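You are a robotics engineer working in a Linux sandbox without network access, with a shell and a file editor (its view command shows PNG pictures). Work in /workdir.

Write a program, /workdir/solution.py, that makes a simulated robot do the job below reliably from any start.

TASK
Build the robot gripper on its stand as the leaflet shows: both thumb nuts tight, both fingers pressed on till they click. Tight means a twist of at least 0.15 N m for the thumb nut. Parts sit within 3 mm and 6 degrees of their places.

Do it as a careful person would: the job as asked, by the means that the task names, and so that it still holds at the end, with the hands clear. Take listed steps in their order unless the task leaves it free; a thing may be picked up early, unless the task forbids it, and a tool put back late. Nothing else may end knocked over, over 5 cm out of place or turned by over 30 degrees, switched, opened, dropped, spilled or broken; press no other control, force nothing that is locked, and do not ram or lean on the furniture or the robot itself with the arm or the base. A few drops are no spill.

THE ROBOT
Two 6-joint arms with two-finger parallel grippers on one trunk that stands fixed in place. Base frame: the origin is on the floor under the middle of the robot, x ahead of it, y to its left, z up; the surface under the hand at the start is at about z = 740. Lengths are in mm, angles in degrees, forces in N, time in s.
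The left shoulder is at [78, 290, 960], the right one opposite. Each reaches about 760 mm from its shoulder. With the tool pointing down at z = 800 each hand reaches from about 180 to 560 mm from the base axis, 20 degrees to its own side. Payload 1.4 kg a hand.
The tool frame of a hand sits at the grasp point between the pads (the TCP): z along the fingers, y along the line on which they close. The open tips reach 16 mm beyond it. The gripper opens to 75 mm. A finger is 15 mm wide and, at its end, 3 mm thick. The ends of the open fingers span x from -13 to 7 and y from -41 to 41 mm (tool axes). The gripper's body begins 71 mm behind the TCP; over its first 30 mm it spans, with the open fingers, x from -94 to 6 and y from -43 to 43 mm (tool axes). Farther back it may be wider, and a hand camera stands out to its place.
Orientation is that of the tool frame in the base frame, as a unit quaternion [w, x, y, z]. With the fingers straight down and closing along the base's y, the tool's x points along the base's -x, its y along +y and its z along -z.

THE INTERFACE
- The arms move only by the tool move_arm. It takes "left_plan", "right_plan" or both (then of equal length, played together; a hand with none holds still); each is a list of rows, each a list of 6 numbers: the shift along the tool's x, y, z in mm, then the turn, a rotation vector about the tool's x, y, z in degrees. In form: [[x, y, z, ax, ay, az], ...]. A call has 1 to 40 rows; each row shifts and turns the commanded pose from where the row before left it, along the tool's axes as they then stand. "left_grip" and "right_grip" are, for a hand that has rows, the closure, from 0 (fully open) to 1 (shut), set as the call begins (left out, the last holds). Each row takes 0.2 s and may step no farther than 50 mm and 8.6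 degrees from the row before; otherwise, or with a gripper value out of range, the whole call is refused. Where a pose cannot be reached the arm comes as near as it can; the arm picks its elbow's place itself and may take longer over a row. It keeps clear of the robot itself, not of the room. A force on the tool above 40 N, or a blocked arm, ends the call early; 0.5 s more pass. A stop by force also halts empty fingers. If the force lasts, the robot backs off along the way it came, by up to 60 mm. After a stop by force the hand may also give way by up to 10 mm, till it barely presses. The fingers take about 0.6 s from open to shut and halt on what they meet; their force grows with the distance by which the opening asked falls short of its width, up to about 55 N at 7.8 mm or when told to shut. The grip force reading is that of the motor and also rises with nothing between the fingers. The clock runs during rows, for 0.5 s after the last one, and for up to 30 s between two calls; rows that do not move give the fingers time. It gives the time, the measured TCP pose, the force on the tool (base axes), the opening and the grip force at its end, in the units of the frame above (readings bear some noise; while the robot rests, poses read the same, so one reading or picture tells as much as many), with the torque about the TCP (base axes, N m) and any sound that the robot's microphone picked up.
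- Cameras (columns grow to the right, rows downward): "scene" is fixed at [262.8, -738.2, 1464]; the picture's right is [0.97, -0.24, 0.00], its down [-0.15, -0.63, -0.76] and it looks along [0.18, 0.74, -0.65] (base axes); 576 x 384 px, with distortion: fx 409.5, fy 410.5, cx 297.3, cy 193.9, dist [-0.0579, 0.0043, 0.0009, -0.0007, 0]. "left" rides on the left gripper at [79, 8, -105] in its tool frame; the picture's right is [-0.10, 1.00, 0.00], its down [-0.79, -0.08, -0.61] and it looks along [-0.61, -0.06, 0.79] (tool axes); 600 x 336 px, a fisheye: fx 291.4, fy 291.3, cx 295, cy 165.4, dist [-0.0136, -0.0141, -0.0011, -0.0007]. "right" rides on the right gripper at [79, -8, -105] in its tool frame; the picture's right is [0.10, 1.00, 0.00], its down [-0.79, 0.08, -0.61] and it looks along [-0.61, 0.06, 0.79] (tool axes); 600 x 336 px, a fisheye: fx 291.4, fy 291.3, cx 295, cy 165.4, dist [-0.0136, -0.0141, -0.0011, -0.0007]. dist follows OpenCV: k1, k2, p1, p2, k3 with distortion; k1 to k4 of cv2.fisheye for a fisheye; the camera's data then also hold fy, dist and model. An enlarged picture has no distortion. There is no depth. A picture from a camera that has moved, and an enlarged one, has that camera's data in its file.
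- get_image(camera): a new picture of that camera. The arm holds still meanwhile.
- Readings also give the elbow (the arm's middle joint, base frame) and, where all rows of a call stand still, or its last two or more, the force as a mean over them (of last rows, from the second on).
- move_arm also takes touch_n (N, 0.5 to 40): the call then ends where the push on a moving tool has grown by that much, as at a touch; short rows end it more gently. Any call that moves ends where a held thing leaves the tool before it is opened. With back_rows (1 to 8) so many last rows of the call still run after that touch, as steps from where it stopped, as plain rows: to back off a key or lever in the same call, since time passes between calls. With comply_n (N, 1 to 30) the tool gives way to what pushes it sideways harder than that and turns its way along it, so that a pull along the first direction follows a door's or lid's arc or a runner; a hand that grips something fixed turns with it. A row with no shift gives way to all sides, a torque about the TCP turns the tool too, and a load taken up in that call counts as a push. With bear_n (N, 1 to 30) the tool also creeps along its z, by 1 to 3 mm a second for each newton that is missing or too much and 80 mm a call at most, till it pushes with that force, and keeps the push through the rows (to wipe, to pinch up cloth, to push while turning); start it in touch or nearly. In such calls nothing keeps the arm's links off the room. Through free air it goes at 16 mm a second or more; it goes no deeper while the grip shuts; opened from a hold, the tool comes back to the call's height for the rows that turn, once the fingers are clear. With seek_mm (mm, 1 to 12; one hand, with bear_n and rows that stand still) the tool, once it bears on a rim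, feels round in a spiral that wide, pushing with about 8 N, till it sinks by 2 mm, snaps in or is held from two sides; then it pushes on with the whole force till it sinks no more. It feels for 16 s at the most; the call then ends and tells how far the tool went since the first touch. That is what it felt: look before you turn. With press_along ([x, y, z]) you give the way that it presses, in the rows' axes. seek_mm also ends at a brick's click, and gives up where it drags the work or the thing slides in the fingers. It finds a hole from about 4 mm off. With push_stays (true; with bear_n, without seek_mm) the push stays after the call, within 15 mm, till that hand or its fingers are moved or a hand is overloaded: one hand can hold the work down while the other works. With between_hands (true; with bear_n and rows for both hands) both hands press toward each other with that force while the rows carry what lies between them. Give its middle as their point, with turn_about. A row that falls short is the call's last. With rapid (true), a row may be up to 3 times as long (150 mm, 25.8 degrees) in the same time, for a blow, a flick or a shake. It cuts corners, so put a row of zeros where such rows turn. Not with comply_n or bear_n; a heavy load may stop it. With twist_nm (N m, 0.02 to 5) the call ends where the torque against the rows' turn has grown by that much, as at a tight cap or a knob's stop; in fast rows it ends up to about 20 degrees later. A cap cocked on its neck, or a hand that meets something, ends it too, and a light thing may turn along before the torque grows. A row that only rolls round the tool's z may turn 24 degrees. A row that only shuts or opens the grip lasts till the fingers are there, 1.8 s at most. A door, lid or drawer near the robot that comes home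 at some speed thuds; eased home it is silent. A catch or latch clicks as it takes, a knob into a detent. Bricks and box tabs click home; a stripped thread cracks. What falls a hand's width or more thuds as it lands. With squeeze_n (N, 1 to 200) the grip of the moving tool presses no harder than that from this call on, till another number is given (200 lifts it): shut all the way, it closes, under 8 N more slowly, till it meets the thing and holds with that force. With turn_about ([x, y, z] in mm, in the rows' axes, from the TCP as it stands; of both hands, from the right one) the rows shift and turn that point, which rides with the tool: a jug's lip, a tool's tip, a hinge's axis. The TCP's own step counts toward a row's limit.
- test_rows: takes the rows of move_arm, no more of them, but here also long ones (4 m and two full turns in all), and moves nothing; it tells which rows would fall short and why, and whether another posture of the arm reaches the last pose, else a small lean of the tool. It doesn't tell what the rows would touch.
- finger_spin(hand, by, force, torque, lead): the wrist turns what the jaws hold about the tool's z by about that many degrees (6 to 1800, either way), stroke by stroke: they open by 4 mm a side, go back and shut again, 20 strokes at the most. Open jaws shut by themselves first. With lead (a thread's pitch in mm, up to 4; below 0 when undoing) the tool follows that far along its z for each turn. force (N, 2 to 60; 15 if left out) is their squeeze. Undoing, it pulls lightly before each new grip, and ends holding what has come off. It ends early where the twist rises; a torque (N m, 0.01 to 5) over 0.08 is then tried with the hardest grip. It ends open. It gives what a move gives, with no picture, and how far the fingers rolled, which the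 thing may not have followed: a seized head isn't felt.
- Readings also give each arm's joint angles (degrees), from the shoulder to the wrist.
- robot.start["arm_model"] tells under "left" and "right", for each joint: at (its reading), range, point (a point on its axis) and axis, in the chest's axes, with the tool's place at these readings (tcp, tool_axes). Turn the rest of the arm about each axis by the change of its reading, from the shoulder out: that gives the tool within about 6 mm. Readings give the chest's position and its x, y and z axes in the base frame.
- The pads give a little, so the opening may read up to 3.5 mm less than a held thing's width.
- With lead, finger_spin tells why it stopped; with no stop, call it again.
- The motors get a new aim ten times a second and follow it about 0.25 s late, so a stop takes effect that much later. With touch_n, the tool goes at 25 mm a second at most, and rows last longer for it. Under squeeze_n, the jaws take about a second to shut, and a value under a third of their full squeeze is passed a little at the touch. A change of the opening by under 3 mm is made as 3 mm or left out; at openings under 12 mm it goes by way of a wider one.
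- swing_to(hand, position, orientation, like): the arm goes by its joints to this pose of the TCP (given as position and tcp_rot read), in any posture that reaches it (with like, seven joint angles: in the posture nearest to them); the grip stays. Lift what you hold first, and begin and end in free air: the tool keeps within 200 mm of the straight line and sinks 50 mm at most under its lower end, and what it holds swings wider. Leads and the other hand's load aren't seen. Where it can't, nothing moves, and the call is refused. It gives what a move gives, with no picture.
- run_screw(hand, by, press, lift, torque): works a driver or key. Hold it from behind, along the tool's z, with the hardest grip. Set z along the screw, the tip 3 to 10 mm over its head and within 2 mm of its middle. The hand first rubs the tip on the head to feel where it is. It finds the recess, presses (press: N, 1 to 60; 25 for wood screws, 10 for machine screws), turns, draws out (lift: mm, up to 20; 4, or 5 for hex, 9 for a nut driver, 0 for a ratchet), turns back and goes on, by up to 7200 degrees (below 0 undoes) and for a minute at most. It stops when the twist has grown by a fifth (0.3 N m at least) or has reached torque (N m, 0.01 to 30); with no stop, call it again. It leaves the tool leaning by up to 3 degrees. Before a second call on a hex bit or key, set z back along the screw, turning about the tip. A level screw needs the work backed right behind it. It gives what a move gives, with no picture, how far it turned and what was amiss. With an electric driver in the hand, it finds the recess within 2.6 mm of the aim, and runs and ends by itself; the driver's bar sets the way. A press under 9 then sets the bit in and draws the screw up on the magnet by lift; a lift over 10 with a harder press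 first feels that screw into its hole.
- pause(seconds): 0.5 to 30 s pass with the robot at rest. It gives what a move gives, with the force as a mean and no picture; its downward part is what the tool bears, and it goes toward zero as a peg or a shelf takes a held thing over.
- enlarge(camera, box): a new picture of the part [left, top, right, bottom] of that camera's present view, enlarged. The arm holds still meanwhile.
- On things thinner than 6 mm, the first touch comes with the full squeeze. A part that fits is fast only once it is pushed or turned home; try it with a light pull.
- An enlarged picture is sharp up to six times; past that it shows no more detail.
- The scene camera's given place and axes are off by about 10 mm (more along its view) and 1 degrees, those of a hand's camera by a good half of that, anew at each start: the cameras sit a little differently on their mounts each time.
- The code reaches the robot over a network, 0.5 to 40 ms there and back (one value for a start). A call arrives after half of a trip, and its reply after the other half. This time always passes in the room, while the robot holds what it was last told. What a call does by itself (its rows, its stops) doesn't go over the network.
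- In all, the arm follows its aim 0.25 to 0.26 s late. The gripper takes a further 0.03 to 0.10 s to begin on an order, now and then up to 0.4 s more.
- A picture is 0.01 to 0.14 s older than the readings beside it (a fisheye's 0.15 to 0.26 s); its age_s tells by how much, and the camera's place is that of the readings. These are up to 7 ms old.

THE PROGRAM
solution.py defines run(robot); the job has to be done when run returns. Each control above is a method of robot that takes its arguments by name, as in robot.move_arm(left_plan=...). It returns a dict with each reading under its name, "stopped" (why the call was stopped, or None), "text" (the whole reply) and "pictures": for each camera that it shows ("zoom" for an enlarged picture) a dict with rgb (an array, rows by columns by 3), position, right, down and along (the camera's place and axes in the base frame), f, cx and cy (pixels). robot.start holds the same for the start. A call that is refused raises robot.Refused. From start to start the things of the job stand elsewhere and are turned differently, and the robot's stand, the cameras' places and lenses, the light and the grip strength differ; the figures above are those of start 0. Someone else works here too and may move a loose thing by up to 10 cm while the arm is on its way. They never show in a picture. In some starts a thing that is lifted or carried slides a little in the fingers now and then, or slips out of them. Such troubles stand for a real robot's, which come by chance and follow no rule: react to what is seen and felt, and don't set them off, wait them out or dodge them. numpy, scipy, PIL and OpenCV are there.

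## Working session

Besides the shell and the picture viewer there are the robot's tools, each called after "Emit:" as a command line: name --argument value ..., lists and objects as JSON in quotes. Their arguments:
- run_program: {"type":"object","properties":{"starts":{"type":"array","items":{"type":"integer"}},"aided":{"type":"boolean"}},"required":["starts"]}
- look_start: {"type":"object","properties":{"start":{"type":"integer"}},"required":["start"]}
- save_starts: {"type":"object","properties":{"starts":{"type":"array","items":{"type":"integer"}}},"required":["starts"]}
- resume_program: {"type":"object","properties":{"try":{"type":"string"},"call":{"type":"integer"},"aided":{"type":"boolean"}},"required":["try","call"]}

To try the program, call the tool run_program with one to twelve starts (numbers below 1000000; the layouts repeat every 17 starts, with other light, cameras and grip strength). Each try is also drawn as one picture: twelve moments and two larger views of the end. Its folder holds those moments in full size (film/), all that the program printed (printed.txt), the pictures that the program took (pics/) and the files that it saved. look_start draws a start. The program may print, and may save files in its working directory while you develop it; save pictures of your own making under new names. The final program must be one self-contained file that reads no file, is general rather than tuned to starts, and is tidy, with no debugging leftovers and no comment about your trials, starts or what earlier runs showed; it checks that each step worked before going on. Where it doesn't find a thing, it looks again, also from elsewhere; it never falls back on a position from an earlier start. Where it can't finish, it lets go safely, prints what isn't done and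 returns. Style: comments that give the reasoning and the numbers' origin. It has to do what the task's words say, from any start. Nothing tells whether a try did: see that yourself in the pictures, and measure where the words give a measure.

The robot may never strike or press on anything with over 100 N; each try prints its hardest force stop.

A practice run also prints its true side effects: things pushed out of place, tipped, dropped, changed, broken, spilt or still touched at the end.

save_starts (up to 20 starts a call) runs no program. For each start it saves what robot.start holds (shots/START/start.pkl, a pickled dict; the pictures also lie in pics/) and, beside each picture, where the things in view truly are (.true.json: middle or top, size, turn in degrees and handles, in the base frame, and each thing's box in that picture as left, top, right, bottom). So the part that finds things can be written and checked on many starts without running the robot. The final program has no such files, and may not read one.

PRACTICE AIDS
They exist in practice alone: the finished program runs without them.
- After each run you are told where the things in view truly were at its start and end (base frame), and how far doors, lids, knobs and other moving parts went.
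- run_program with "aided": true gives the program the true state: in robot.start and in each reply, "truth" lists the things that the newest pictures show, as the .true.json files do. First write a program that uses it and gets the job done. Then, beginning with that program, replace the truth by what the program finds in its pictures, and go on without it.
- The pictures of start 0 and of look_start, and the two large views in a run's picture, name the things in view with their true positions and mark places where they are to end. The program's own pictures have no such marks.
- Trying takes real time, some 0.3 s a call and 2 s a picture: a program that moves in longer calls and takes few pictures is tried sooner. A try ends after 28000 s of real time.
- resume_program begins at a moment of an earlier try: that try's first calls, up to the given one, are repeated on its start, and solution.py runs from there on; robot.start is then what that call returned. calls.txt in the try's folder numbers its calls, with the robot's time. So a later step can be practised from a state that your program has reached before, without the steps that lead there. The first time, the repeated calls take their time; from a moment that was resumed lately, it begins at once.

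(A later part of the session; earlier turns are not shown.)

View /workdir/tmp/l1.png

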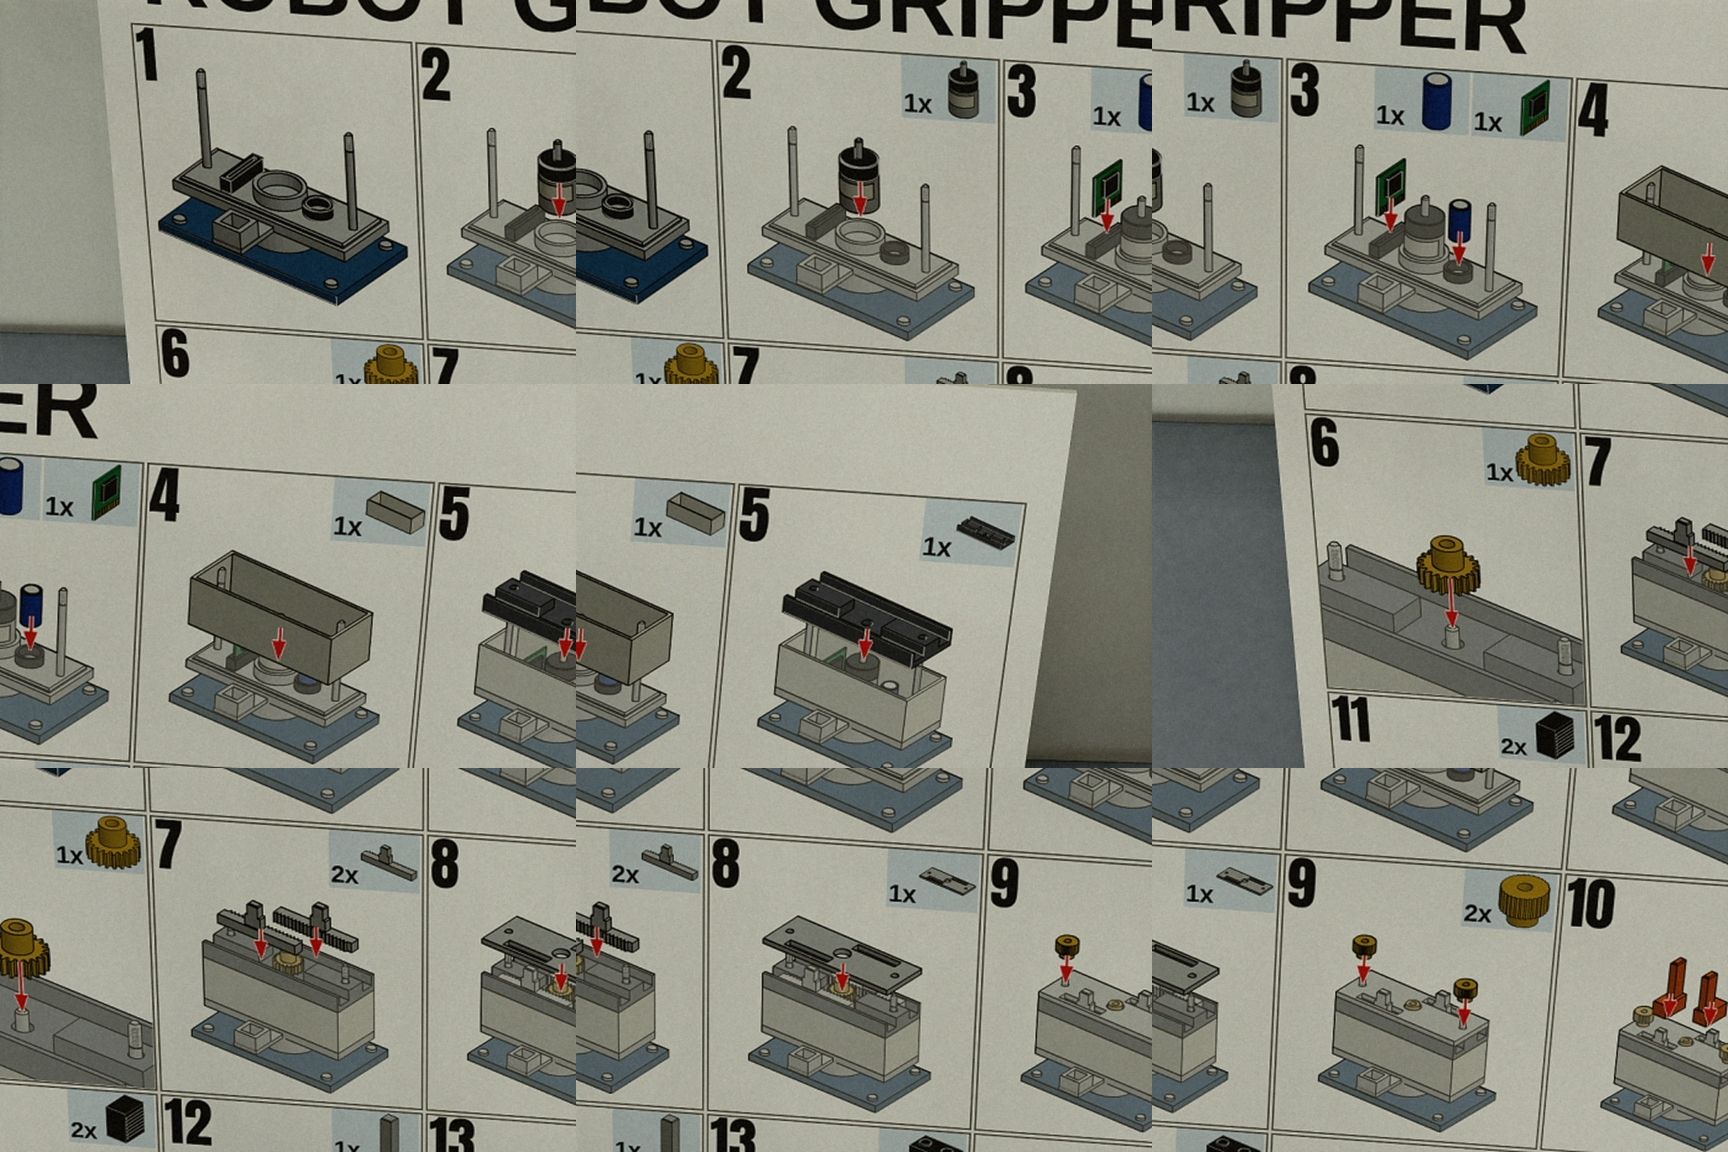

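View /workdir/tmp/l2.png

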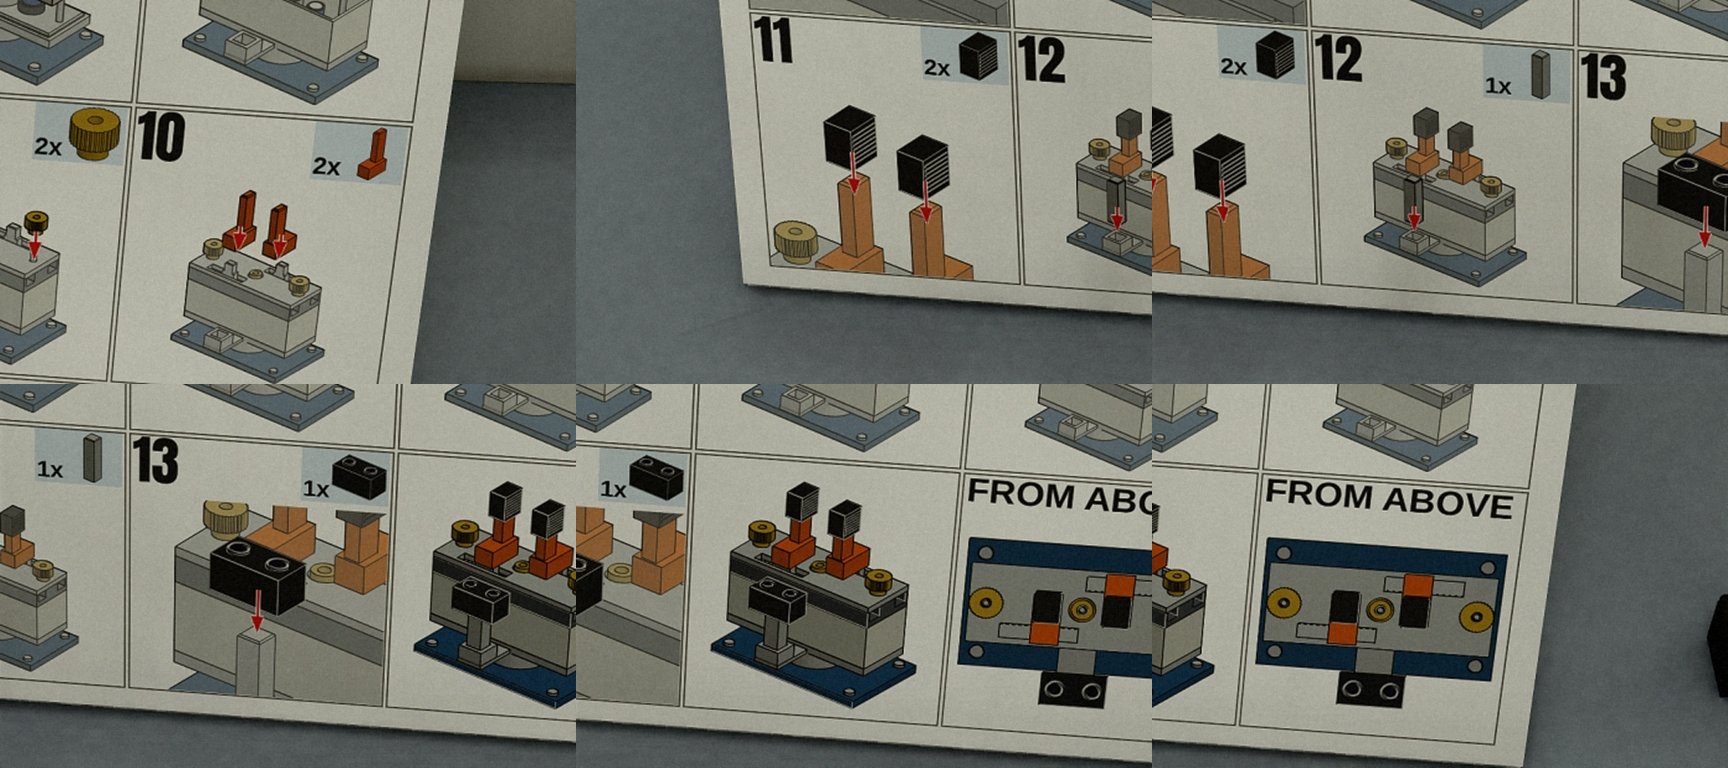

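```bash
cd /workdir; cat > tmp/lay.py <<'EOF'
import json,collections,pickle,numpy as np
D=collections.defaultdict(list)
for s in range(17):
    seen={}
    for c in ['scene','left','right']:
        for t in json.load(open(f'shots/{s}/pics/000_{c}.true.json'))['things']:
            seen[(t['name'],tuple(t['centre']))]=t
    for t in seen.values(): D[t['name']].append((s,t))
    st=pickle.load(open(f'shots/{s}/start.pkl','rb'))
    print(s,len(seen),st['left_position'],st['right_position'],st['chest position'],np.round(st['pictures']['scene']['position']),st['pictures']['scene']['f'],st['pictures']['left']['f'])
for n,l in D.items():
    print(n,len(l),l[0][1]['size'],set((t['tilt'],tuple(t['foot_top_z'])) for s,t in l))
    print('   ',' '.join(f"{s}:({t['centre'][0]:.0f},{t['centre'][1]:.0f},{t['yaw']:.0f})" for s,t in l))
EOF
python3 tmp/lay.py
```

```text
0 16 [298.0, 145.3, 1007.3] [256.3, -95.8, 1029.7] [-0.1, -0.0, 959.9] [ 263. -738. 1464.] 409.5 291.4
1 16 [302.0, 389.8, 1004.7] [293.7, -262.7, 1006.4] [0.1, -0.1, 960.0] [  78. -104. 1881.] 411.4 291.4
2 16 [299.6, 146.7, 1006.7] [259.2, -88.6, 1006.3] [0.0, -0.0, 960.1] [ 211.  901. 1446.] 449.4 291.4
3 16 [253.0, 96.9, 1006.6] [288.6, -164.8, 1006.5] [0.0, -0.1, 960.0] [ 181. -812. 1469.] 410.8 291.4
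4 16 [280.3, 438.3, 1002.9] [304.8, -146.2, 1012.1] [-0.0, 0.1, 960.0] [ 118.  553. 1718.] 460.4 291.4
5 16 [257.0, 471.1, 1005.8] [270.6, -452.6, 1005.2] [-0.0, -0.0, 960.1] [  18.  -48. 1872.] 467.2 291.4
6 16 [295.2, 264.3, 1007.6] [268.2, -38.1, 1007.1] [-0.0, -0.1, 959.8] [  96.  879. 1492.] 470.2 291.4
7 16 [304.0, 388.7, 1004.3] [312.9, -239.8, 1006.6] [-0.0, -0.1, 960.1] [   73. -1079.  1664.] 496.3 291.4
8 16 [262.1, 78.5, 1007.8] [324.7, -222.6, 1006.4] [-0.1, -0.1, 960.0] [ -14.  759. 1402.] 423.5 291.4
9 16 [255.6, 92.9, 1008.3] [303.2, -148.2, 1011.8] [0.1, -0.1, 960.1] [ 184.  718. 1671.] 402.2 291.4
10 16 [300.3, 393.0, 1003.2] [312.3, -309.1, 1006.5] [0.1, -0.1, 959.9] [  98.  190. 1840.] 461.6 291.4
11 16 [292.1, 158.1, 1007.5] [257.8, -93.0, 1006.4] [0.0, -0.1, 960.0] [ 149.  751. 1530.] 426.9 291.4
12 16 [306.5, 130.9, 1007.8] [254.9, -467.6, 1002.9] [-0.0, 0.1, 960.0] [ 125.  734. 1474.] 450.1 291.4
13 16 [275.3, 443.5, 1005.0] [285.0, -171.5, 1006.4] [0.2, 0.1, 960.0] [  -2.  441. 1736.] 448.9 291.4
14 16 [280.5, 180.3, 1006.3] [259.4, -77.8, 1006.7] [0.2, -0.0, 960.0] [-122. 1104. 1599.] 496.3 291.4
15 16 [252.7, 95.9, 1008.7] [249.1, -475.3, 1002.8] [-0.0, 0.1, 960.0] [ 288. -619. 1714.] 350.4 291.4
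16 16 [268.0, 55.0, 1008.4] [301.3, -254.0, 1005.9] [0.1, 0.1, 960.0] [   10. -1201.  1476.] 496.3 291.4
gear motor 17 [30.0, 30.0, 58.0] {(0, (740.0, 798.0))}
    0:(417,171,158) 1:(286,-205,149) 2:(595,271,105) 3:(369,-59,110) 4:(404,-16,-89) 5:(244,161,76) 6:(500,216,-100) 7:(409,-49,75) 8:(534,-172,-170) 9:(356,17,-148) 10:(358,-232,-120) 11:(598,-2,13) 12:(343,122,170) 13:(544,286,50) 14:(420,471,151) 15:(338,61,-108) 16:(352,159,-125)
driver board 17 [8.0, 34.0, 36.0] {(2, (746.0, 782.0))}
    0:(565,219,-102) 1:(474,117,-113) 2:(529,191,-59) 3:(584,126,-92) 4:(515,148,-126) 5:(555,206,-61) 6:(578,351,-114) 7:(645,164,-98) 8:(439,147,-88) 9:(562,195,-100) 10:(549,171,-87) 11:(441,155,-55) 12:(534,125,-78) 13:(560,220,-83) 14:(437,257,-87) 15:(517,169,-88) 16:(485,135,-55)
capacitor 17 [16.0, 16.0, 30.0] {(0, (740.0, 770.0))}
    0:(284,62,88) 1:(356,-200,72) 2:(256,274,-142) 3:(434,42,116) 4:(470,40,-145) 5:(448,449,139) 6:(571,128,-50) 7:(340,-70,151) 8:(504,-28,-115) 9:(398,-85,2) 10:(326,110,-106) 11:(334,-194,166) 12:(387,20,-151) 13:(367,-196,-118) 14:(218,189,-11) 15:(318,338,132) 16:(290,-96,31)
gripper shell 17 [144.0, 56.0, 46.0] {(0, (740.0, 786.0))}
    0:(556,348,-17) 1:(661,236,7) 2:(657,392,38) 3:(603,268,163) 4:(631,332,-126) 5:(458,331,-160) 6:(315,351,72) 7:(384,84,173) 8:(441,347,-47) 9:(448,507,-84) 10:(542,272,34) 11:(453,411,120) 12:(228,153,113) 13:(693,307,30) 14:(641,329,-77) 15:(543,342,0) 16:(680,278,31)
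guide deck 17 [144.0, 56.0, 17.0] {(0, (740.0, 757.0))}
    0:(418,301,-78) 1:(268,281,2) 2:(453,376,-144) 3:(407,335,-100) 4:(451,403,-22) 5:(329,498,99) 6:(539,456,150) 7:(516,130,100) 8:(308,395,-96) 9:(335,493,79) 10:(321,278,111) 11:(324,385,93) 12:(311,-24,-104) 13:(397,423,130) 14:(343,278,-92) 15:(405,290,-78) 16:(430,393,57)
brass pinion 17 [22.0, 22.0, 20.0] {(0, (740.0, 760.0))}
    0:(418,-31,-167) 1:(225,-96,13) 2:(388,498,158) 3:(323,-3,-84) 4:(308,243,-151) 5:(244,324,-100) 6:(430,195,31) 7:(573,282,-136) 8:(536,126,58) 9:(266,119,138) 10:(282,39,-92) 11:(550,37,106) 12:(500,-124,87) 13:(310,91,128) 14:(284,191,177) 15:(428,-94,116) 16:(402,262,-2)
slotted cover 17 [144.0, 56.0, 6.0] {(0, (758.0, 764.0))}
    0:(624,-335,-89) 1:(545,-455,-69) 2:(597,-281,-89) 3:(574,-423,-86) 4:(497,-430,-111) 5:(433,-214,-107) 6:(514,-217,-77) 7:(540,-448,-101) 8:(602,-343,-121) 9:(472,-186,-87) 10:(519,-314,-73) 11:(413,-333,-76) 12:(439,-422,-60) 13:(562,-366,-94) 14:(512,-283,-83) 15:(546,-436,-104) 16:(585,-417,-94)
toothed rack 34 [82.0, 12.0, 34.0] {(0, (740.0, 774.0))}
    0:(631,443,-6) 0:(429,489,157) 1:(358,434,41) 1:(248,124,175) 2:(401,237,-44) 2:(550,18,-67) 3:(276,412,167) 3:(447,161,41) 4:(331,60,41) 4:(306,332,91) 5:(255,259,136) 5:(313,37,75) 6:(454,600,23) 6:(350,208,-124) 7:(409,242,-105) 7:(328,232,-112) 8:(203,375,107) 8:(386,102,-90) 9:(274,298,111) 9:(322,131,-104) 10:(416,99,-89) 10:(557,-59,98) 11:(239,357,-135) 11:(294,203,-113) 12:(474,229,-143) 12:(289,393,-51) 13:(434,194,108) 13:(381,14,120) 14:(436,371,168) 14:(245,455,-117) 15:(367,157,-139) 15:(447,99,105) 16:(250,155,84) 16:(251,331,-92)
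finger pad 34 [16.0, 23.0, 26.0] {(0, (740.0, 766.0))}
    0:(425,-357,33) 0:(348,-51,-125) 1:(298,-129,-1) 1:(344,-266,-142) 2:(529,-234,1) 2:(312,10,-53) 3:(358,-349,140) 3:(295,-214,109) 4:(343,-55,-70) 4:(327,-464,-41) 5:(349,-208,48) 5:(702,-257,99) 6:(553,13,146) 6:(380,-189,-133) 7:(533,-247,33) 7:(598,-311,100) 8:(210,-438,-43) 8:(427,-443,40) 9:(250,-394,-162) 9:(396,-33,135) 10:(350,-371,30) 10:(554,-453,-90) 11:(255,-247,41) 11:(540,-103,-167) 12:(323,-256,153) 12:(291,-576,-149) 13:(554,-219,108) 13:(437,-151,-1) 14:(356,-122,78) 14:(379,-176,-155) 15:(501,-267,-170) 15:(397,-371,2) 16:(407,-463,-107) 16:(256,-52,-48)
camera mast 17 [14.0, 14.0, 60.0] {(0, (746.0, 806.0))}
    0:(554,169,-102) 1:(454,70,-113) 2:(555,147,-59) 3:(582,75,-92) 4:(485,107,-126) 5:(580,162,-61) 6:(557,305,-114) 7:(638,113,-98) 8:(441,97,-88) 9:(553,145,-100) 10:(551,120,-87) 11:(470,113,-55) 12:(545,76,-78) 13:(566,170,-83) 14:(440,206,-87) 15:(519,118,-88) 16:(514,94,-55)
wrist camera 17 [42.0, 24.0, 24.0] {(0, (740.0, 764.0))}
    0:(491,-240,-38) 1:(340,-511,-135) 2:(281,-115,-83) 3:(336,154,19) 4:(563,-143,8) 5:(531,-176,69) 6:(376,60,-172) 7:(405,-281,81) 8:(276,-363,160) 9:(486,-375,92) 10:(272,-429,126) 11:(307,-78,-116) 12:(202,-247,176) 13:(324,-395,44) 14:(554,-157,74) 15:(349,-52,-124) 16:(269,-383,169)
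thumb nut 34 [22.0, 22.0, 18.0] {(4, (740.0, 759.0)), (0, (740.0, 758.0))}
    0:(552,-122,-80) 0:(421,-221,-147) 1:(535,-106,-179) 1:(479,-85,47) 2:(420,-174,-60) 2:(405,-53,-75) 3:(542,-313,29) 3:(265,-392,-136) 4:(415,-258,47) 4:(303,-393,34) 5:(417,244,-29) 5:(493,-68,116) 6:(234,-68,-77) 6:(240,4,60) 7:(526,-312,-63) 7:(463,-499,-150) 8:(266,-202,-112) 8:(444,-137,-41) 9:(374,-145,-71) 9:(556,-189,78) 10:(414,-339,-4) 10:(297,-153,-134) 11:(361,-67,-178) 11:(518,-29,74) 12:(283,-202,-54) 12:(528,12,-4) 13:(627,161,-110) 13:(495,-168,104) 14:(437,-242,-135) 14:(361,-252,76) 15:(467,-382,100) 15:(513,-206,129) 16:(475,-360,-92) 16:(335,-511,141)
gripper finger 17 [18.0, 36.0, 66.0] {(96, (735.0, 760.0))}
    0:(426,48,-168) 1:(267,-302,178) 2:(268,188,-139) 3:(304,-142,-125) 4:(514,-293,4) 5:(372,-29,-85) 6:(234,-127,159) 7:(695,-13,156) 8:(241,4,53) 9:(356,-206,33) 10:(251,-350,13) 11:(532,-176,166) 12:(266,-372,161) 13:(639,-17,83) 14:(332,123,-103) 15:(604,-85,143) 16:(375,-39,45)
```

```bash
cd /workdir; cat > solution.py <<'EOF'
import numpy as np, os, time, sys
def run(robot):
    print(os.getcwd(), os.cpu_count(), os.path.exists('/workdir/tmp/lay.py'), sys.version)
    def show(r):
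        print(r['t'], r['stopped'], r['left_position'], r['left_tcp_rot'], r['left_contact_force'], r['left_joint angles'], list(r.get('pictures',{}).keys()))
    t0=time.time()
    r=robot.test_rows(left_plan=[[0,0,100,0,0,0],[-500,0,0,0,0,0]]); print(r)
    r=robot.move_arm(left_plan=[[0,0,0,0,0,0]]); print(r['text']); show(r); print(time.time()-t0)
    r=robot.move_arm(left_plan=[[-40,0,20,0,0,0]]*3); show(r)
    r=robot.move_arm(left_plan=[[0,0,0,0,0,0]]*3); show(r);print(r['text'])
    for d in [(1,0,0)]*6+[(-1,0,0)]*10+[(0,1,0)]*6+[(0,-1,0)]*10+[(0,0,1)]*6+[(0,0,-1)]*10:
        r=robot.move_arm(left_plan=[list(d)+[0,0,0]]); print(d,end=' '); show(r)
    print(time.time()-t0)
    r=robot.get_image(camera='left'); print(r['text']); print(time.time()-t0)
    for b in ([200,100,400,230],[200,70,400,270],[0,0,600,336],[250,120,350,220],[0,0,200,112]):
        r=robot.enlarge(camera='left',box=b); print(b,{k:(v if k!='rgb' else v.shape) for k,v in r['pictures']['zoom'].items()}); print(time.time()-t0)
EOF
```

```text
(no output)
```

Emit:
run_program --starts '[0]'

```text
start 0: the program ran to its end; ended at 38 s after 58 calls; force stops 0; side effects: none; picture: runs/004_start0/film.png
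truly, at the start (base frame, mm): gear motor middle [417.0, 171.0, 769.0], turned 158.0 degrees; driver board middle [565.0, 219.0, 764.0], turned -102.0 degrees; capacitor middle [284.0, 62.0, 755.0], turned 88.0 degrees; gripper shell middle [556.0, 348.0, 763.0], turned -17.0 degrees; guide deck middle [418.0, 301.0, 748.0], turned -78.0 degrees; brass pinion middle [418.0, -31.0, 750.0], turned -167.0 degrees; slotted cover middle [624.0, -335.0, 761.0], turned -89.0 degrees; toothed rack middle [631.0, 443.0, 757.0], turned -6.0 degrees; finger pad middle [425.0, -357.0, 753.0], turned 33.0 degrees; toothed rack middle [429.0, 489.0, 757.0], turned 157.0 degrees; finger pad middle [348.0, -51.0, 753.0], turned -125.0 degrees; camera mast middle [554.0, 169.0, 776.0], turned -102.0 degrees; wrist camera middle [491.0, -240.0, 752.0], turned -38.0 degrees; thumb nut middle [552.0, -122.0, 749.0], turned -80.0 degrees; gripper finger middle [426.0, 48.0, 748.0], turned -168.0 degrees; thumb nut middle [421.0, -221.0, 749.0], turned -147.0 degrees
truly, at the end (base frame, mm): gear motor middle [417.0, 171.0, 769.0], turned 158.0 degrees; driver board middle [565.0, 219.0, 764.0], turned -102.0 degrees; capacitor middle [284.0, 62.0, 755.0], turned 88.0 degrees; gripper shell middle [556.0, 348.0, 763.0], turned -17.0 degrees; guide deck middle [418.0, 301.0, 748.0], turned -78.0 degrees; brass pinion middle [418.0, -31.0, 750.0], turned -167.0 degrees; slotted cover middle [624.0, -335.0, 761.0], turned -89.0 degrees; toothed rack middle [631.0, 443.0, 757.0], turned -6.0 degrees; finger pad middle [425.0, -357.0, 753.0], turned 33.0 degrees; toothed rack middle [429.0, 489.0, 757.0], turned 157.0 degrees; finger pad middle [348.0, -51.0, 753.0], turned -125.0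 degrees; camera mast middle [554.0, 169.0, 776.0], turned -102.0 degrees; wrist camera middle [491.0, -240.0, 752.0], turned -38.0 degrees; thumb nut middle [552.0, -122.0, 749.0], turned -80.0 degrees; gripper finger middle [426.0, 48.0, 748.0], turned -168.0 degrees; thumb nut middle [421.0, -221.0, 749.0], turned -147.0 degrees
, 0.0] [21.0, 37.9, 0.0, 61.1, 80.2, 89.4, 20.4] []
(0, 0, -1) 33.6 None [422.8, 142.1, 948.6] [0.004, 0.005, 1.0, -0.007] [-4.1, 2.0, -1.4] [21.0, 37.9, 0.0, 61.1, 80.3, 89.4, 20.4] []
(0, 0, -1) 34.3 None [422.2, 142.3, 948.9] [0.004, 0.005, 1.0, -0.007] [-5.3, 3.2, -2.3] [21.0, 37.9, 0.0, 61.1, 80.4, 89.4, 20.4] []
(0, 0, -1) 35.0 None [421.2, 142.8, 949.0] [0.001, 0.005, 1.0, -0.006] [-7.3, 3.4, -2.4] [21.0, 37.9, 0.0, 61.1, 80.7, 89.4, 20.4] []
(0, 0, -1) 35.8 None [420.9, 142.9, 949.0] [0.0, 0.005, 1.0, -0.006] [-6.2, 4.0, -3.4] [21.0, 37.9, 0.0, 61.1, 80.8, 89.4, 20.4] []
(0, 0, -1) 36.5 None [421.2, 142.6, 950.7] [0.001, 0.005, 1.0, -0.006] [-8.0, 3.7, -3.3] [21.0, 37.9, 0.0, 60.7, 81.1, 89.4, 20.4] []
(0, 0, -1) 37.2 None [421.9, 142.2, 953.6] [0.004, 0.005, 1.0, -0.007] [-9.1, 3.1, -2.5] [21.0, 37.9, 0.0, 60.0, 81.5, 89.4, 20.4] []
(0, 0, -1) 38.0 None [422.0, 142.5, 954.6] [0.004, 0.005, 1.0, -0.007] [-9.1, 3.8, -3.0] [21.1, 37.9, 0.0, 59.8, 81.7, 89.4, 20.4] []
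37.631930112838745
taken
38.94697451591492
[200, 100, 400, 230] {'position': array([ 341.3,  152.6, 1059.1]), 'right': array([ 0.1086,  0.994 , -0.0113]), 'down': array([ 0.7819, -0.0783,  0.6185]), 'along': array([ 0.6139, -0.0759, -0.7857]), 'f': 821.6, 'cx': 283.5, 'cy': 301.2, 'age_s': 0.248, 'rgb': (600, 600, 3)}
39.97816276550293
[200, 70, 400, 270] {'position': array([ 341.2,  152.6, 1059.1]), 'right': array([ 0.1086,  0.994 , -0.0112]), 'down': array([ 0.782 , -0.0784,  0.6184]), 'along': array([ 0.6138, -0.0759, -0.7859]), 'f': 796.4, 'cx': 283.5, 'cy': 284.8, 'age_s': 0.255, 'rgb': (600, 600, 3)}
41.03987503051758
[0, 0, 600, 336] {'position': array([ 341.2,  152.6, 1059.1]), 'right': array([ 0.1086,  0.994 , -0.0112]), 'down': array([ 0.782 , -0.0784,  0.6183]), 'along': array([ 0.6137, -0.0758, -0.7859]), 'f': 139.9, 'cx': 299.8, 'cy': 299.8, 'age_s': 0.242, 'rgb': (600, 600, 3)}
42.064990758895874
[250, 120, 350, 220] {'position': array([ 341.2,  152.6, 1059.1]), 'right': array([ 0.1086,  0.994 , -0.0112]), 'down': array([ 0.7821, -0.0784,  0.6182]), 'along': array([ 0.6137, -0.0758, -0.786 ]), 'f': 1708.2, 'cx': 269.0, 'cy': 271.4, 'age_s': 0.238, 'rgb': (600, 600, 3)}
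43.048837423324585
[0, 0, 200, 112] {'position': array([ 341.2,  152.6, 1059.1]), 'right': array([ 0.1086,  0.994 , -0.0111]), 'down': array([ 0.7821, -0.0785,  0.6182]), 'along': array([ 0.6136, -0.0758, -0.786 ]), 'f': 307.4, 'cx': 659.0, 'cy': 659.0, 'age_s': 0.235, 'rgb': (600, 600, 3)}
44.07822060585022
```

```bash
cd /workdir; cat runs/004_start0/printed.txt | cut -c1-900
```

```text
/workdir/runs/004_start0 2 True 3.13.15 (main, Aug  5 2026, 12:25:43) [GCC 15.3.0]
{'stopped': None, 'text': 'left hand would fall short: row 2 (row 2: joint 4 at its end (1 is at the shoulder); short by 311.0 mm and 0.0 degrees; no clear posture reaches the last pose from here)', 'left hand would fall short': 'row 2 (row 2: joint 4 at its end (1 is at the shoulder); short by 311.0 mm and 0.0 degrees; no clear posture reaches the last pose from here)', 'pictures': {}}
t: 0.8
left_position: [298.0, 145.2, 1007.3]
left_tcp_rot: [-0.003, 0.004, 1.0, -0.006]
left_contact_force: [-0.3, 0.8, -0.1]
left_mean force: [0.43, -0.17, -0.14]
left_moment: [0.01, 0.02, 0.02]
left_width: 74.9
left_grasp_force: 0.0
left_joint angles: [28.4, 11.2, 0.0, 86.1, 82.7, 89.2, 27.9]
left_elbow: [123.0, 265.9, 1219.0]
right_position: [256.2, -95.8, 1029.7]
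right_tcp_rot: [0.008, -0.007, 1.0, 0.0]
right_contact_force: [0.0, 0.2, 0.0]
right_mean force: [0.11, -0.11, 0.01]
right_moment: [-0.02, -0.01, -0.01]
right_width: 74.9
right_grasp_force: 0.0
right_joint angles: [40.7, 10.1, 0.0, 82.1, 87.2, 90.6, 39.9]
right_elbow: [110.1, -256.9, 1220.0]
left joints allow a turn about the tool's z of: [150.0, -90.0]
chest position: [-0.1, -0.0, 959.9]
chest axes: [[1.0, 0.0, 0.0], [0.0, 1.0, 0.0], [0.0, 0.0, 1.0]]
0.8 None [298.0, 145.2, 1007.3] [-0.003, 0.004, 1.0, -0.006] [-0.3, 0.8, -0.1] [28.4, 11.2, 0.0, 86.1, 82.7, 89.2, 27.9] []
1.040700912475586
1.9 None [414.0, 142.9, 946.9] [-0.003, -0.002, 1.0, -0.004] [-6.4, 1.5, -2.4] [21.3, 36.2, 0.0, 64.4, 79.4, 89.4, 21.5] []
3.0 None [414.7, 143.4, 948.1] [0.0, 0.002, 1.0, -0.005] [-7.4, 1.4, -2.6] [21.3, 36.2, 0.0, 64.0, 79.5, 89.4, 21.0] []
t: 3.0
left_position: [414.7, 143.4, 948.1]
left_tcp_rot: [0.0, 0.002, 1.0, -0.005]
left_contact_force: [-7.4, 1.4, -2.6]
left_mean force: [-7.06, 2.13, -2.68]
left_moment: [-0.01, -0.01, 0.05]
left_width: 74.9
left_grasp_force: 0.1
left_joint angles: [21.3, 36.2, 0.0, 64.0, 79.5, 89.4, 21.0]
left_elbow: [224.0, 235.9, 1173.0]
right_position: [256.2, -95.8, 1029.7]
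right_tcp_rot: [0.008, -0.007, 1.0, 0.0]
right_contact_force: [-0.2, -0.8, 0.1]
right_mean force: [-0.06, 0.07, -0.02]
right_moment: [-0.01, 0.04, 0.0]
right_width: 74.9
right_grasp_force: 0.1
right_joint angles: [40.7, 10.1, 0.0, 82.1, 87.2, 90.6, 39.9]
right_elbow: [110.1, -256.9, 1220.0]
left joints allow a turn about the tool's z of: [140.0, -100.0]
chest position: [-0.1, -0.0, 959.9]
chest axes: [[1.0, 0.0, 0.0], [0.0, 1.0, 0.0], [0.0, 0.0, 1.0]]
(1, 0, 0) 3.8 None [414.8, 143.3, 948.2] [0.0, 0.002, 1.0, -0.005] [-3.6, 1.4, -1.3] [21.3, 36.2, 0.0, 64.0, 79.5, 89.4, 21.0] []
(1, 0, 0) 4.5 None [414.8, 143.0, 948.2] [0.0, 0.003, 1.0, -0.006] [-1.6, -0.1, -0.2] [21.3, 36.2, 0.0, 64.0, 79.5, 89.4, 21.0] []
(1, 0, 0) 5.2 None [415.0, 143.1, 948.3] [0.001, 0.002, 1.0, -0.006] [1.5, -1.1, 1.1] [21.3, 36.2, 0.0, 64.0, 79.5, 89.4, 21.0] []
(1, 0, 0) 5.9 None [415.1, 142.4, 948.0] [0.001, 0.003, 1.0, -0.006] [3.9, -2.5, 2.7] [21.3, 36.2, 0.0, 64.0, 79.5, 89.4, 21.0] []
(1, 0, 0) 6.7 None [413.4, 142.8, 946.8] [-0.003, 0.003, 1.0, -0.004] [4.0, -1.3, 2.8] [21.4, 36.2, 0.0, 64.3, 79.5, 89.4, 21.0] []
(1, 0, 0) 7.4 None [412.5, 143.3, 945.8] [-0.005, 0.003, 1.0, -0.003] [4.8, -2.6, 1.9] [21.4, 36.2, 0.0, 64.6, 79.5, 89.4, 21.0] []
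(-1, 0, 0) 8.1 None [412.4, 143.4, 945.8] [-0.005, 0.003, 1.0, -0.003] [2.3, 0.1, 1.0] [21.4, 36.2, 0.0, 64.6, 79.5, 89.4, 21.0] []
(-1, 0, 0) 8.8 None [412.4, 143.6, 945.7] [-0.005, 0.003, 1.0, -0.003] [-0.5, 0.5, -0.4] [21.3, 36.2, 0.0, 64.7, 79.5, 89.4, 21.0] []
(-1, 0, 0) 9.6 None [412.4, 144.0, 945.9] [-0.005, 0.002, 1.0, -0.003] [-3.9, 0.2, -1.6] [21.3, 36.2, 0.0, 64.7, 79.5, 89.4, 21.0] []
(-1, 0, 0) 10.3 None [412.4, 143.9, 946.0] [-0.005, 0.002, 1.0, -0.003] [-6.3, 2.3, -1.9] [21.3, 36.2, 0.0, 64.6, 79.6, 89.4, 21.0] []
(-1, 0, 0) 11.0 None [413.3, 144.0, 946.4] [-0.004, 0.002, 1.0, -0.004] [-6.9, 1.8, -2.4] [21.2, 36.3, 0.0, 64.4, 79.5, 89.4, 21.0] []
(-1, 0, 0) 11.8 None [415.8, 143.0, 949.0] [0.001, 0.002, 1.0, -0.006] [-7.6, 2.3, -1.9] [21.2, 36.3, 0.0, 63.8, 79.6, 89.4, 21.0] []
(-1, 0, 0) 12.5 None [416.0, 142.9, 949.1] [0.002, 0.002, 1.0, -0.006] [-7.9, 2.9, -2.2] [21.2, 36.3, 0.0, 63.7, 79.6, 89.4, 21.0] []
(-1, 0, 0) 13.2 None [417.6, 142.6, 949.8] [0.003, 0.002, 1.0, -0.007] [-8.1, 3.1, -2.8] [21.2, 36.6, 0.0, 62.9, 79.9, 89.4, 21.0] []
(-1, 0, 0) 13.9 None [418.5, 142.3, 949.5] [0.003, 0.003, 1.0, -0.006] [-7.7, 2.9, -3.5] [21.2, 36.9, 0.0, 62.5, 80.0, 89.4, 20.9] []
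(-1, 0, 0) 14.7 None [419.7, 141.9, 950.4] [0.003, 0.003, 1.0, -0.007] [-8.6, 2.0, -2.0] [21.2, 37.2, 0.0, 61.8, 80.3, 89.4, 20.8] []
(0, 1, 0) 15.4 None [419.7, 142.1, 950.7] [0.004, 0.004, 1.0, -0.007] [-5.5, 1.1, -2.0] [21.2, 37.2, 0.0, 61.7, 80.4, 89.4, 20.8] []
(0, 1, 0) 16.1 None [420.5, 143.4, 950.4] [0.004, 0.004, 1.0, -0.007] [-5.4, 2.1, -0.3] [21.0, 37.3, 0.0, 61.7, 80.4, 89.4, 20.6] []
(0, 1, 0) 16.9 None [420.6, 143.5, 950.4] [0.004, 0.004, 1.0, -0.007] [-3.9, 2.0, -0.4] [21.0, 37.3, 0.0, 61.7, 80.4, 89.4, 20.5] []
(0, 1, 0) 17.6 None [421.1, 144.8, 950.5] [0.004, 0.004, 1.0, -0.007] [-2.9, -0.8, -0.5] [20.8, 37.3, 0.0, 61.7, 80.4, 89.4, 20.4] []
(0, 1, 0) 18.3 None [421.5, 146.1, 950.4] [0.004, 0.004, 1.0, -0.007] [-4.9, -0.2, -1.4] [20.6, 37.3, 0.0, 61.7, 80.4, 89.4, 20.2] []
(0, 1, 0) 19.0 None [421.7, 146.3, 950.5] [0.004, 0.004, 1.0, -0.007] [-1.1, -0.4, -0.1] [20.6, 37.3, 0.0, 61.7, 80.4, 89.4, 20.1] []
(0, -1, 0) 19.8 None [421.8, 146.2, 950.4] [0.004, 0.004, 1.0, -0.007] [0.5, -0.6, 1.6] [20.6, 37.3, 0.0, 61.7, 80.3, 89.4, 20.1] []
(0, -1, 0) 20.5 None [421.6, 146.2, 950.4] [0.004, 0.004, 1.0, -0.007] [-2.2, 0.0, 0.3] [20.6, 37.3, 0.0, 61.7, 80.4, 89.4, 20.1] []
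(0, -1, 0) 21.2 None [421.5, 146.2, 950.3] [0.004, 0.004, 1.0, -0.007] [-4.8, 1.4, -1.4] [20.6, 37.3, 0.0, 61.7, 80.4, 89.4, 20.1] []
(0, -1, 0) 21.9 None [421.4, 146.0, 950.3] [0.004, 0.004, 1.0, -0.007] [-4.9, 2.5, -2.0] [20.6, 37.3, 0.0, 61.7, 80.4, 89.4, 20.2] []
(0, -1, 0) 22.7 None [421.1, 145.4, 950.6] [0.003, 0.004, 1.0, -0.007] [-8.9, 3.1, -2.8] [20.7, 37.3, 0.0, 61.7, 80.4, 89.4, 20.2] []
(0, -1, 0) 23.4 None [420.8, 144.6, 950.4] [0.003, 0.005, 1.0, -0.007] [-6.7, 3.0, -2.5] [20.8, 37.3, 0.0, 61.7, 80.4, 89.4, 20.2] []
(0, -1, 0) 24.1 None [420.7, 144.3, 950.4] [0.003, 0.006, 1.0, -0.007] [-7.2, 2.9, -2.5] [20.9, 37.3, 0.0, 61.7, 80.4, 89.4, 20.2] []
(0, -1, 0) 24.9 None [421.2, 143.7, 950.4] [0.003, 0.006, 1.0, -0.007] [-7.7, 4.5, -2.8] [20.9, 37.6, 0.0, 61.3, 80.6, 89.4, 20.2] []
(0, -1, 0) 25.6 None [421.1, 143.7, 950.4] [0.003, 0.006, 1.0, -0.007] [-6.3, 3.8, -2.2] [20.9, 37.6, 0.0, 61.3, 80.6, 89.4, 20.2] []
(0, -1, 0) 26.3 None [421.0, 143.4, 950.4] [0.003, 0.005, 1.0, -0.007] [-8.2, 3.6, -3.8] [21.0, 37.6, 0.0, 61.3, 80.6, 89.4, 20.3] []
(0, 0, 1) 27.0 None [421.6, 143.2, 949.1] [0.002, 0.005, 1.0, -0.006] [-8.9, 4.7, -3.7] [21.0, 37.8, 0.0, 61.1, 80.6, 89.4, 20.4] []
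(0, 0, 1) 27.8 None [421.8, 143.0, 949.1] [0.002, 0.005, 1.0, -0.006] [-4.3, 2.8, -1.3] [21.0, 37.8, 0.0, 61.1, 80.6, 89.4, 20.4] []
(0, 0, 1) 28.5 None [421.8, 142.9, 949.0] [0.002, 0.005, 1.0, -0.006] [-5.2, 3.0, -1.2] [21.0, 37.8, 0.0, 61.1, 80.6, 89.4, 20.4] []
(0, 0, 1) 29.2 None [422.3, 142.6, 949.1] [0.003, 0.005, 1.0, -0.007] [0.9, 1.5, 2.0] [21.0, 37.8, 0.0, 61.1, 80.4, 89.4, 20.4] []
(0, 0, 1) 29.9 None [422.9, 142.3, 948.7] [0.004, 0.005, 1.0, -0.007] [0.3, 1.0, 0.8] [21.0, 37.8, 0.0, 61.1, 80.3, 89.4, 20.4] []
(0, 0, 1) 30.7 None [423.4, 142.0, 948.6] [0.005, 0.005, 1.0, -0.008] [1.0, 0.4, 3.0] [21.0, 37.9, 0.0, 61.1, 80.2, 89.4, 20.4] []
(0, 0, -1) 31.4 None [423.3, 142.0, 948.5] [0.005, 0.005, 1.0, -0.008] [-1.7, 0.8, 1.0] [21.0, 37.9, 0.0, 61.1, 80.2, 89.4, 20.4] []
(0, 0, -1) 32.1 None [423.1, 142.0, 948.5] [0.005, 0.005, 1.0, -0.008] [-2.7, 2.3, 0.1] [21.0, 37.9, 0.0, 61.1, 80.2, 89.4, 20.4] []
(0, 0, -1) 32.9 None [423.0, 142.0, 948.5] [0.004, 0.005, 1.0, -0.008] [-3.8, 2.2, 0.0] [21.0, 37.9, 0.0, 61.1, 80.2, 89.4, 20.4] []
(0, 0, -1) 33.6 None [422.8, 142.1, 948.6] [0.004, 0.005, 1.0, -0.007] [-4.1, 2.0, -1.4] [21.0, 37.9, 0.0, 61.1, 80.3, 89.4, 20.4] []
(0, 0, -1) 34.3 None [422.2, 142.3, 948.9] [0.004, 0.005, 1.0, -0.007] [-5.3, 3.2, -2.3] [21.0, 37.9, 0.0, 61.1, 80.4, 89.4, 20.4] []
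(0, 0, -1) 35.0 None [421.2, 142.8, 949.0] [0.001, 0.005, 1.0, -0.006] [-7.3, 3.4, -2.4] [21.0, 37.9, 0.0, 61.1, 80.7, 89.4, 20.4] []
(0, 0, -1) 35.8 None [420.9, 142.9, 949.0] [0.0, 0.005, 1.0, -0.006] [-6.2, 4.0, -3.4] [21.0, 37.9, 0.0, 61.1, 80.8, 89.4, 20.4] []
(0, 0, -1) 36.5 None [421.2, 142.6, 950.7] [0.001, 0.005, 1.0, -0.006] [-8.0, 3.7, -3.3] [21.0, 37.9, 0.0, 60.7, 81.1, 89.4, 20.4] []
(0, 0, -1) 37.2 None [421.9, 142.2, 953.6] [0.004, 0.005, 1.0, -0.007] [-9.1, 3.1, -2.5] [21.0, 37.9, 0.0, 60.0, 81.5, 89.4, 20.4] []
(0, 0, -1) 38.0 None [422.0, 142.5, 954.6] [0.004, 0.005, 1.0, -0.007] [-9.1, 3.8, -3.0] [21.1, 37.9, 0.0, 59.8, 81.7, 89.4, 20.4] []
37.631930112838745
taken
38.94697451591492
[200, 100, 400, 230] {'position': array([ 341.3,  152.6, 1059.1]), 'right': array([ 0.1086,  0.994 , -0.0113]), 'down': array([ 0.7819, -0.0783,  0.6185]), 'along': array([ 0.6139, -0.0759, -0.7857]), 'f': 821.6, 'cx': 283.5, 'cy': 301.2, 'age_s': 0.248, 'rgb': (600, 600, 3)}
39.97816276550293
[200, 70, 400, 270] {'position': array([ 341.2,  152.6, 1059.1]), 'right': array([ 0.1086,  0.994 , -0.0112]), 'down': array([ 0.782 , -0.0784,  0.6184]), 'along': array([ 0.6138, -0.0759, -0.7859]), 'f': 796.4, 'cx': 283.5, 'cy': 284.8, 'age_s': 0.255, 'rgb': (600, 600, 3)}
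41.03987503051758
[0, 0, 600, 336] {'position': array([ 341.2,  152.6, 1059.1]), 'right': array([ 0.1086,  0.994 , -0.0112]), 'down': array([ 0.782 , -0.0784,  0.6183]), 'along': array([ 0.6137, -0.0758, -0.7859]), 'f': 139.9, 'cx': 299.8, 'cy': 299.8, 'age_s': 0.242, 'rgb': (600, 600, 3)}
42.064990758895874
[250, 120, 350, 220] {'position': array([ 341.2,  152.6, 1059.1]), 'right': array([ 0.1086,  0.994 , -0.0112]), 'down': array([ 0.7821, -0.0784,  0.6182]), 'along': array([ 0.6137, -0.0758, -0.786 ]), 'f': 1708.2, 'cx': 269.0, 'cy': 271.4, 'age_s': 0.238, 'rgb': (600, 600, 3)}
43.048837423324585
[0, 0, 200, 112] {'position': array([ 341.2,  152.6, 1059.1]), 'right': array([ 0.1086,  0.994 , -0.0111]), 'down': array([ 0.7821, -0.0785,  0.6182]), 'along': array([ 0.6136, -0.0758, -0.786 ]), 'f': 307.4, 'cx': 659.0, 'cy': 659.0, 'age_s': 0.235, 'rgb': (600, 600, 3)}
44.07822060585022
```

```bash
cd /workdir; ls runs/004_start0/pics; stat -c '%y %n' runs/004_start0/* | head; python3 -c "
import cv2, numpy as np,glob
f=sorted(glob.glob('runs/004_start0/pics/*zoom.png'))
ims=[cv2.imread(x) for x in f]
l=cv2.imread(sorted(glob.glob('runs/004_start0/pics/*left.png'))[-1]); L=np.zeros((600,600,3),np.uint8); L[:336]=l
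cv2.imwrite('tmp/m.png',np.vstack([np.hstack([L,ims[0],ims[2]]),np.hstack([ims[1],ims[3],ims[4]])]))
"
```

```text
000_left.json
000_left.png
000_right.json
000_right.png
000_scene.json
000_scene.png
060_left.json
060_left.png
061_zoom.json
061_zoom.png
062_zoom.json
062_zoom.png
063_zoom.json
063_zoom.png
064_zoom.json
064_zoom.png
065_zoom.json
065_zoom.png
1970-01-01 00:00:00.000000000 +0000 runs/004_start0/calls.txt
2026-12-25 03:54:38.857674021 +0000 runs/004_start0/film
1970-01-01 00:00:00.000000000 +0000 runs/004_start0/film.png
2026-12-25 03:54:31.724570594 +0000 runs/004_start0/pics
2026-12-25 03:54:31.733673761 +0000 runs/004_start0/printed.txt
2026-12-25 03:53:46.993760220 +0000 runs/004_start0/solution.py
```

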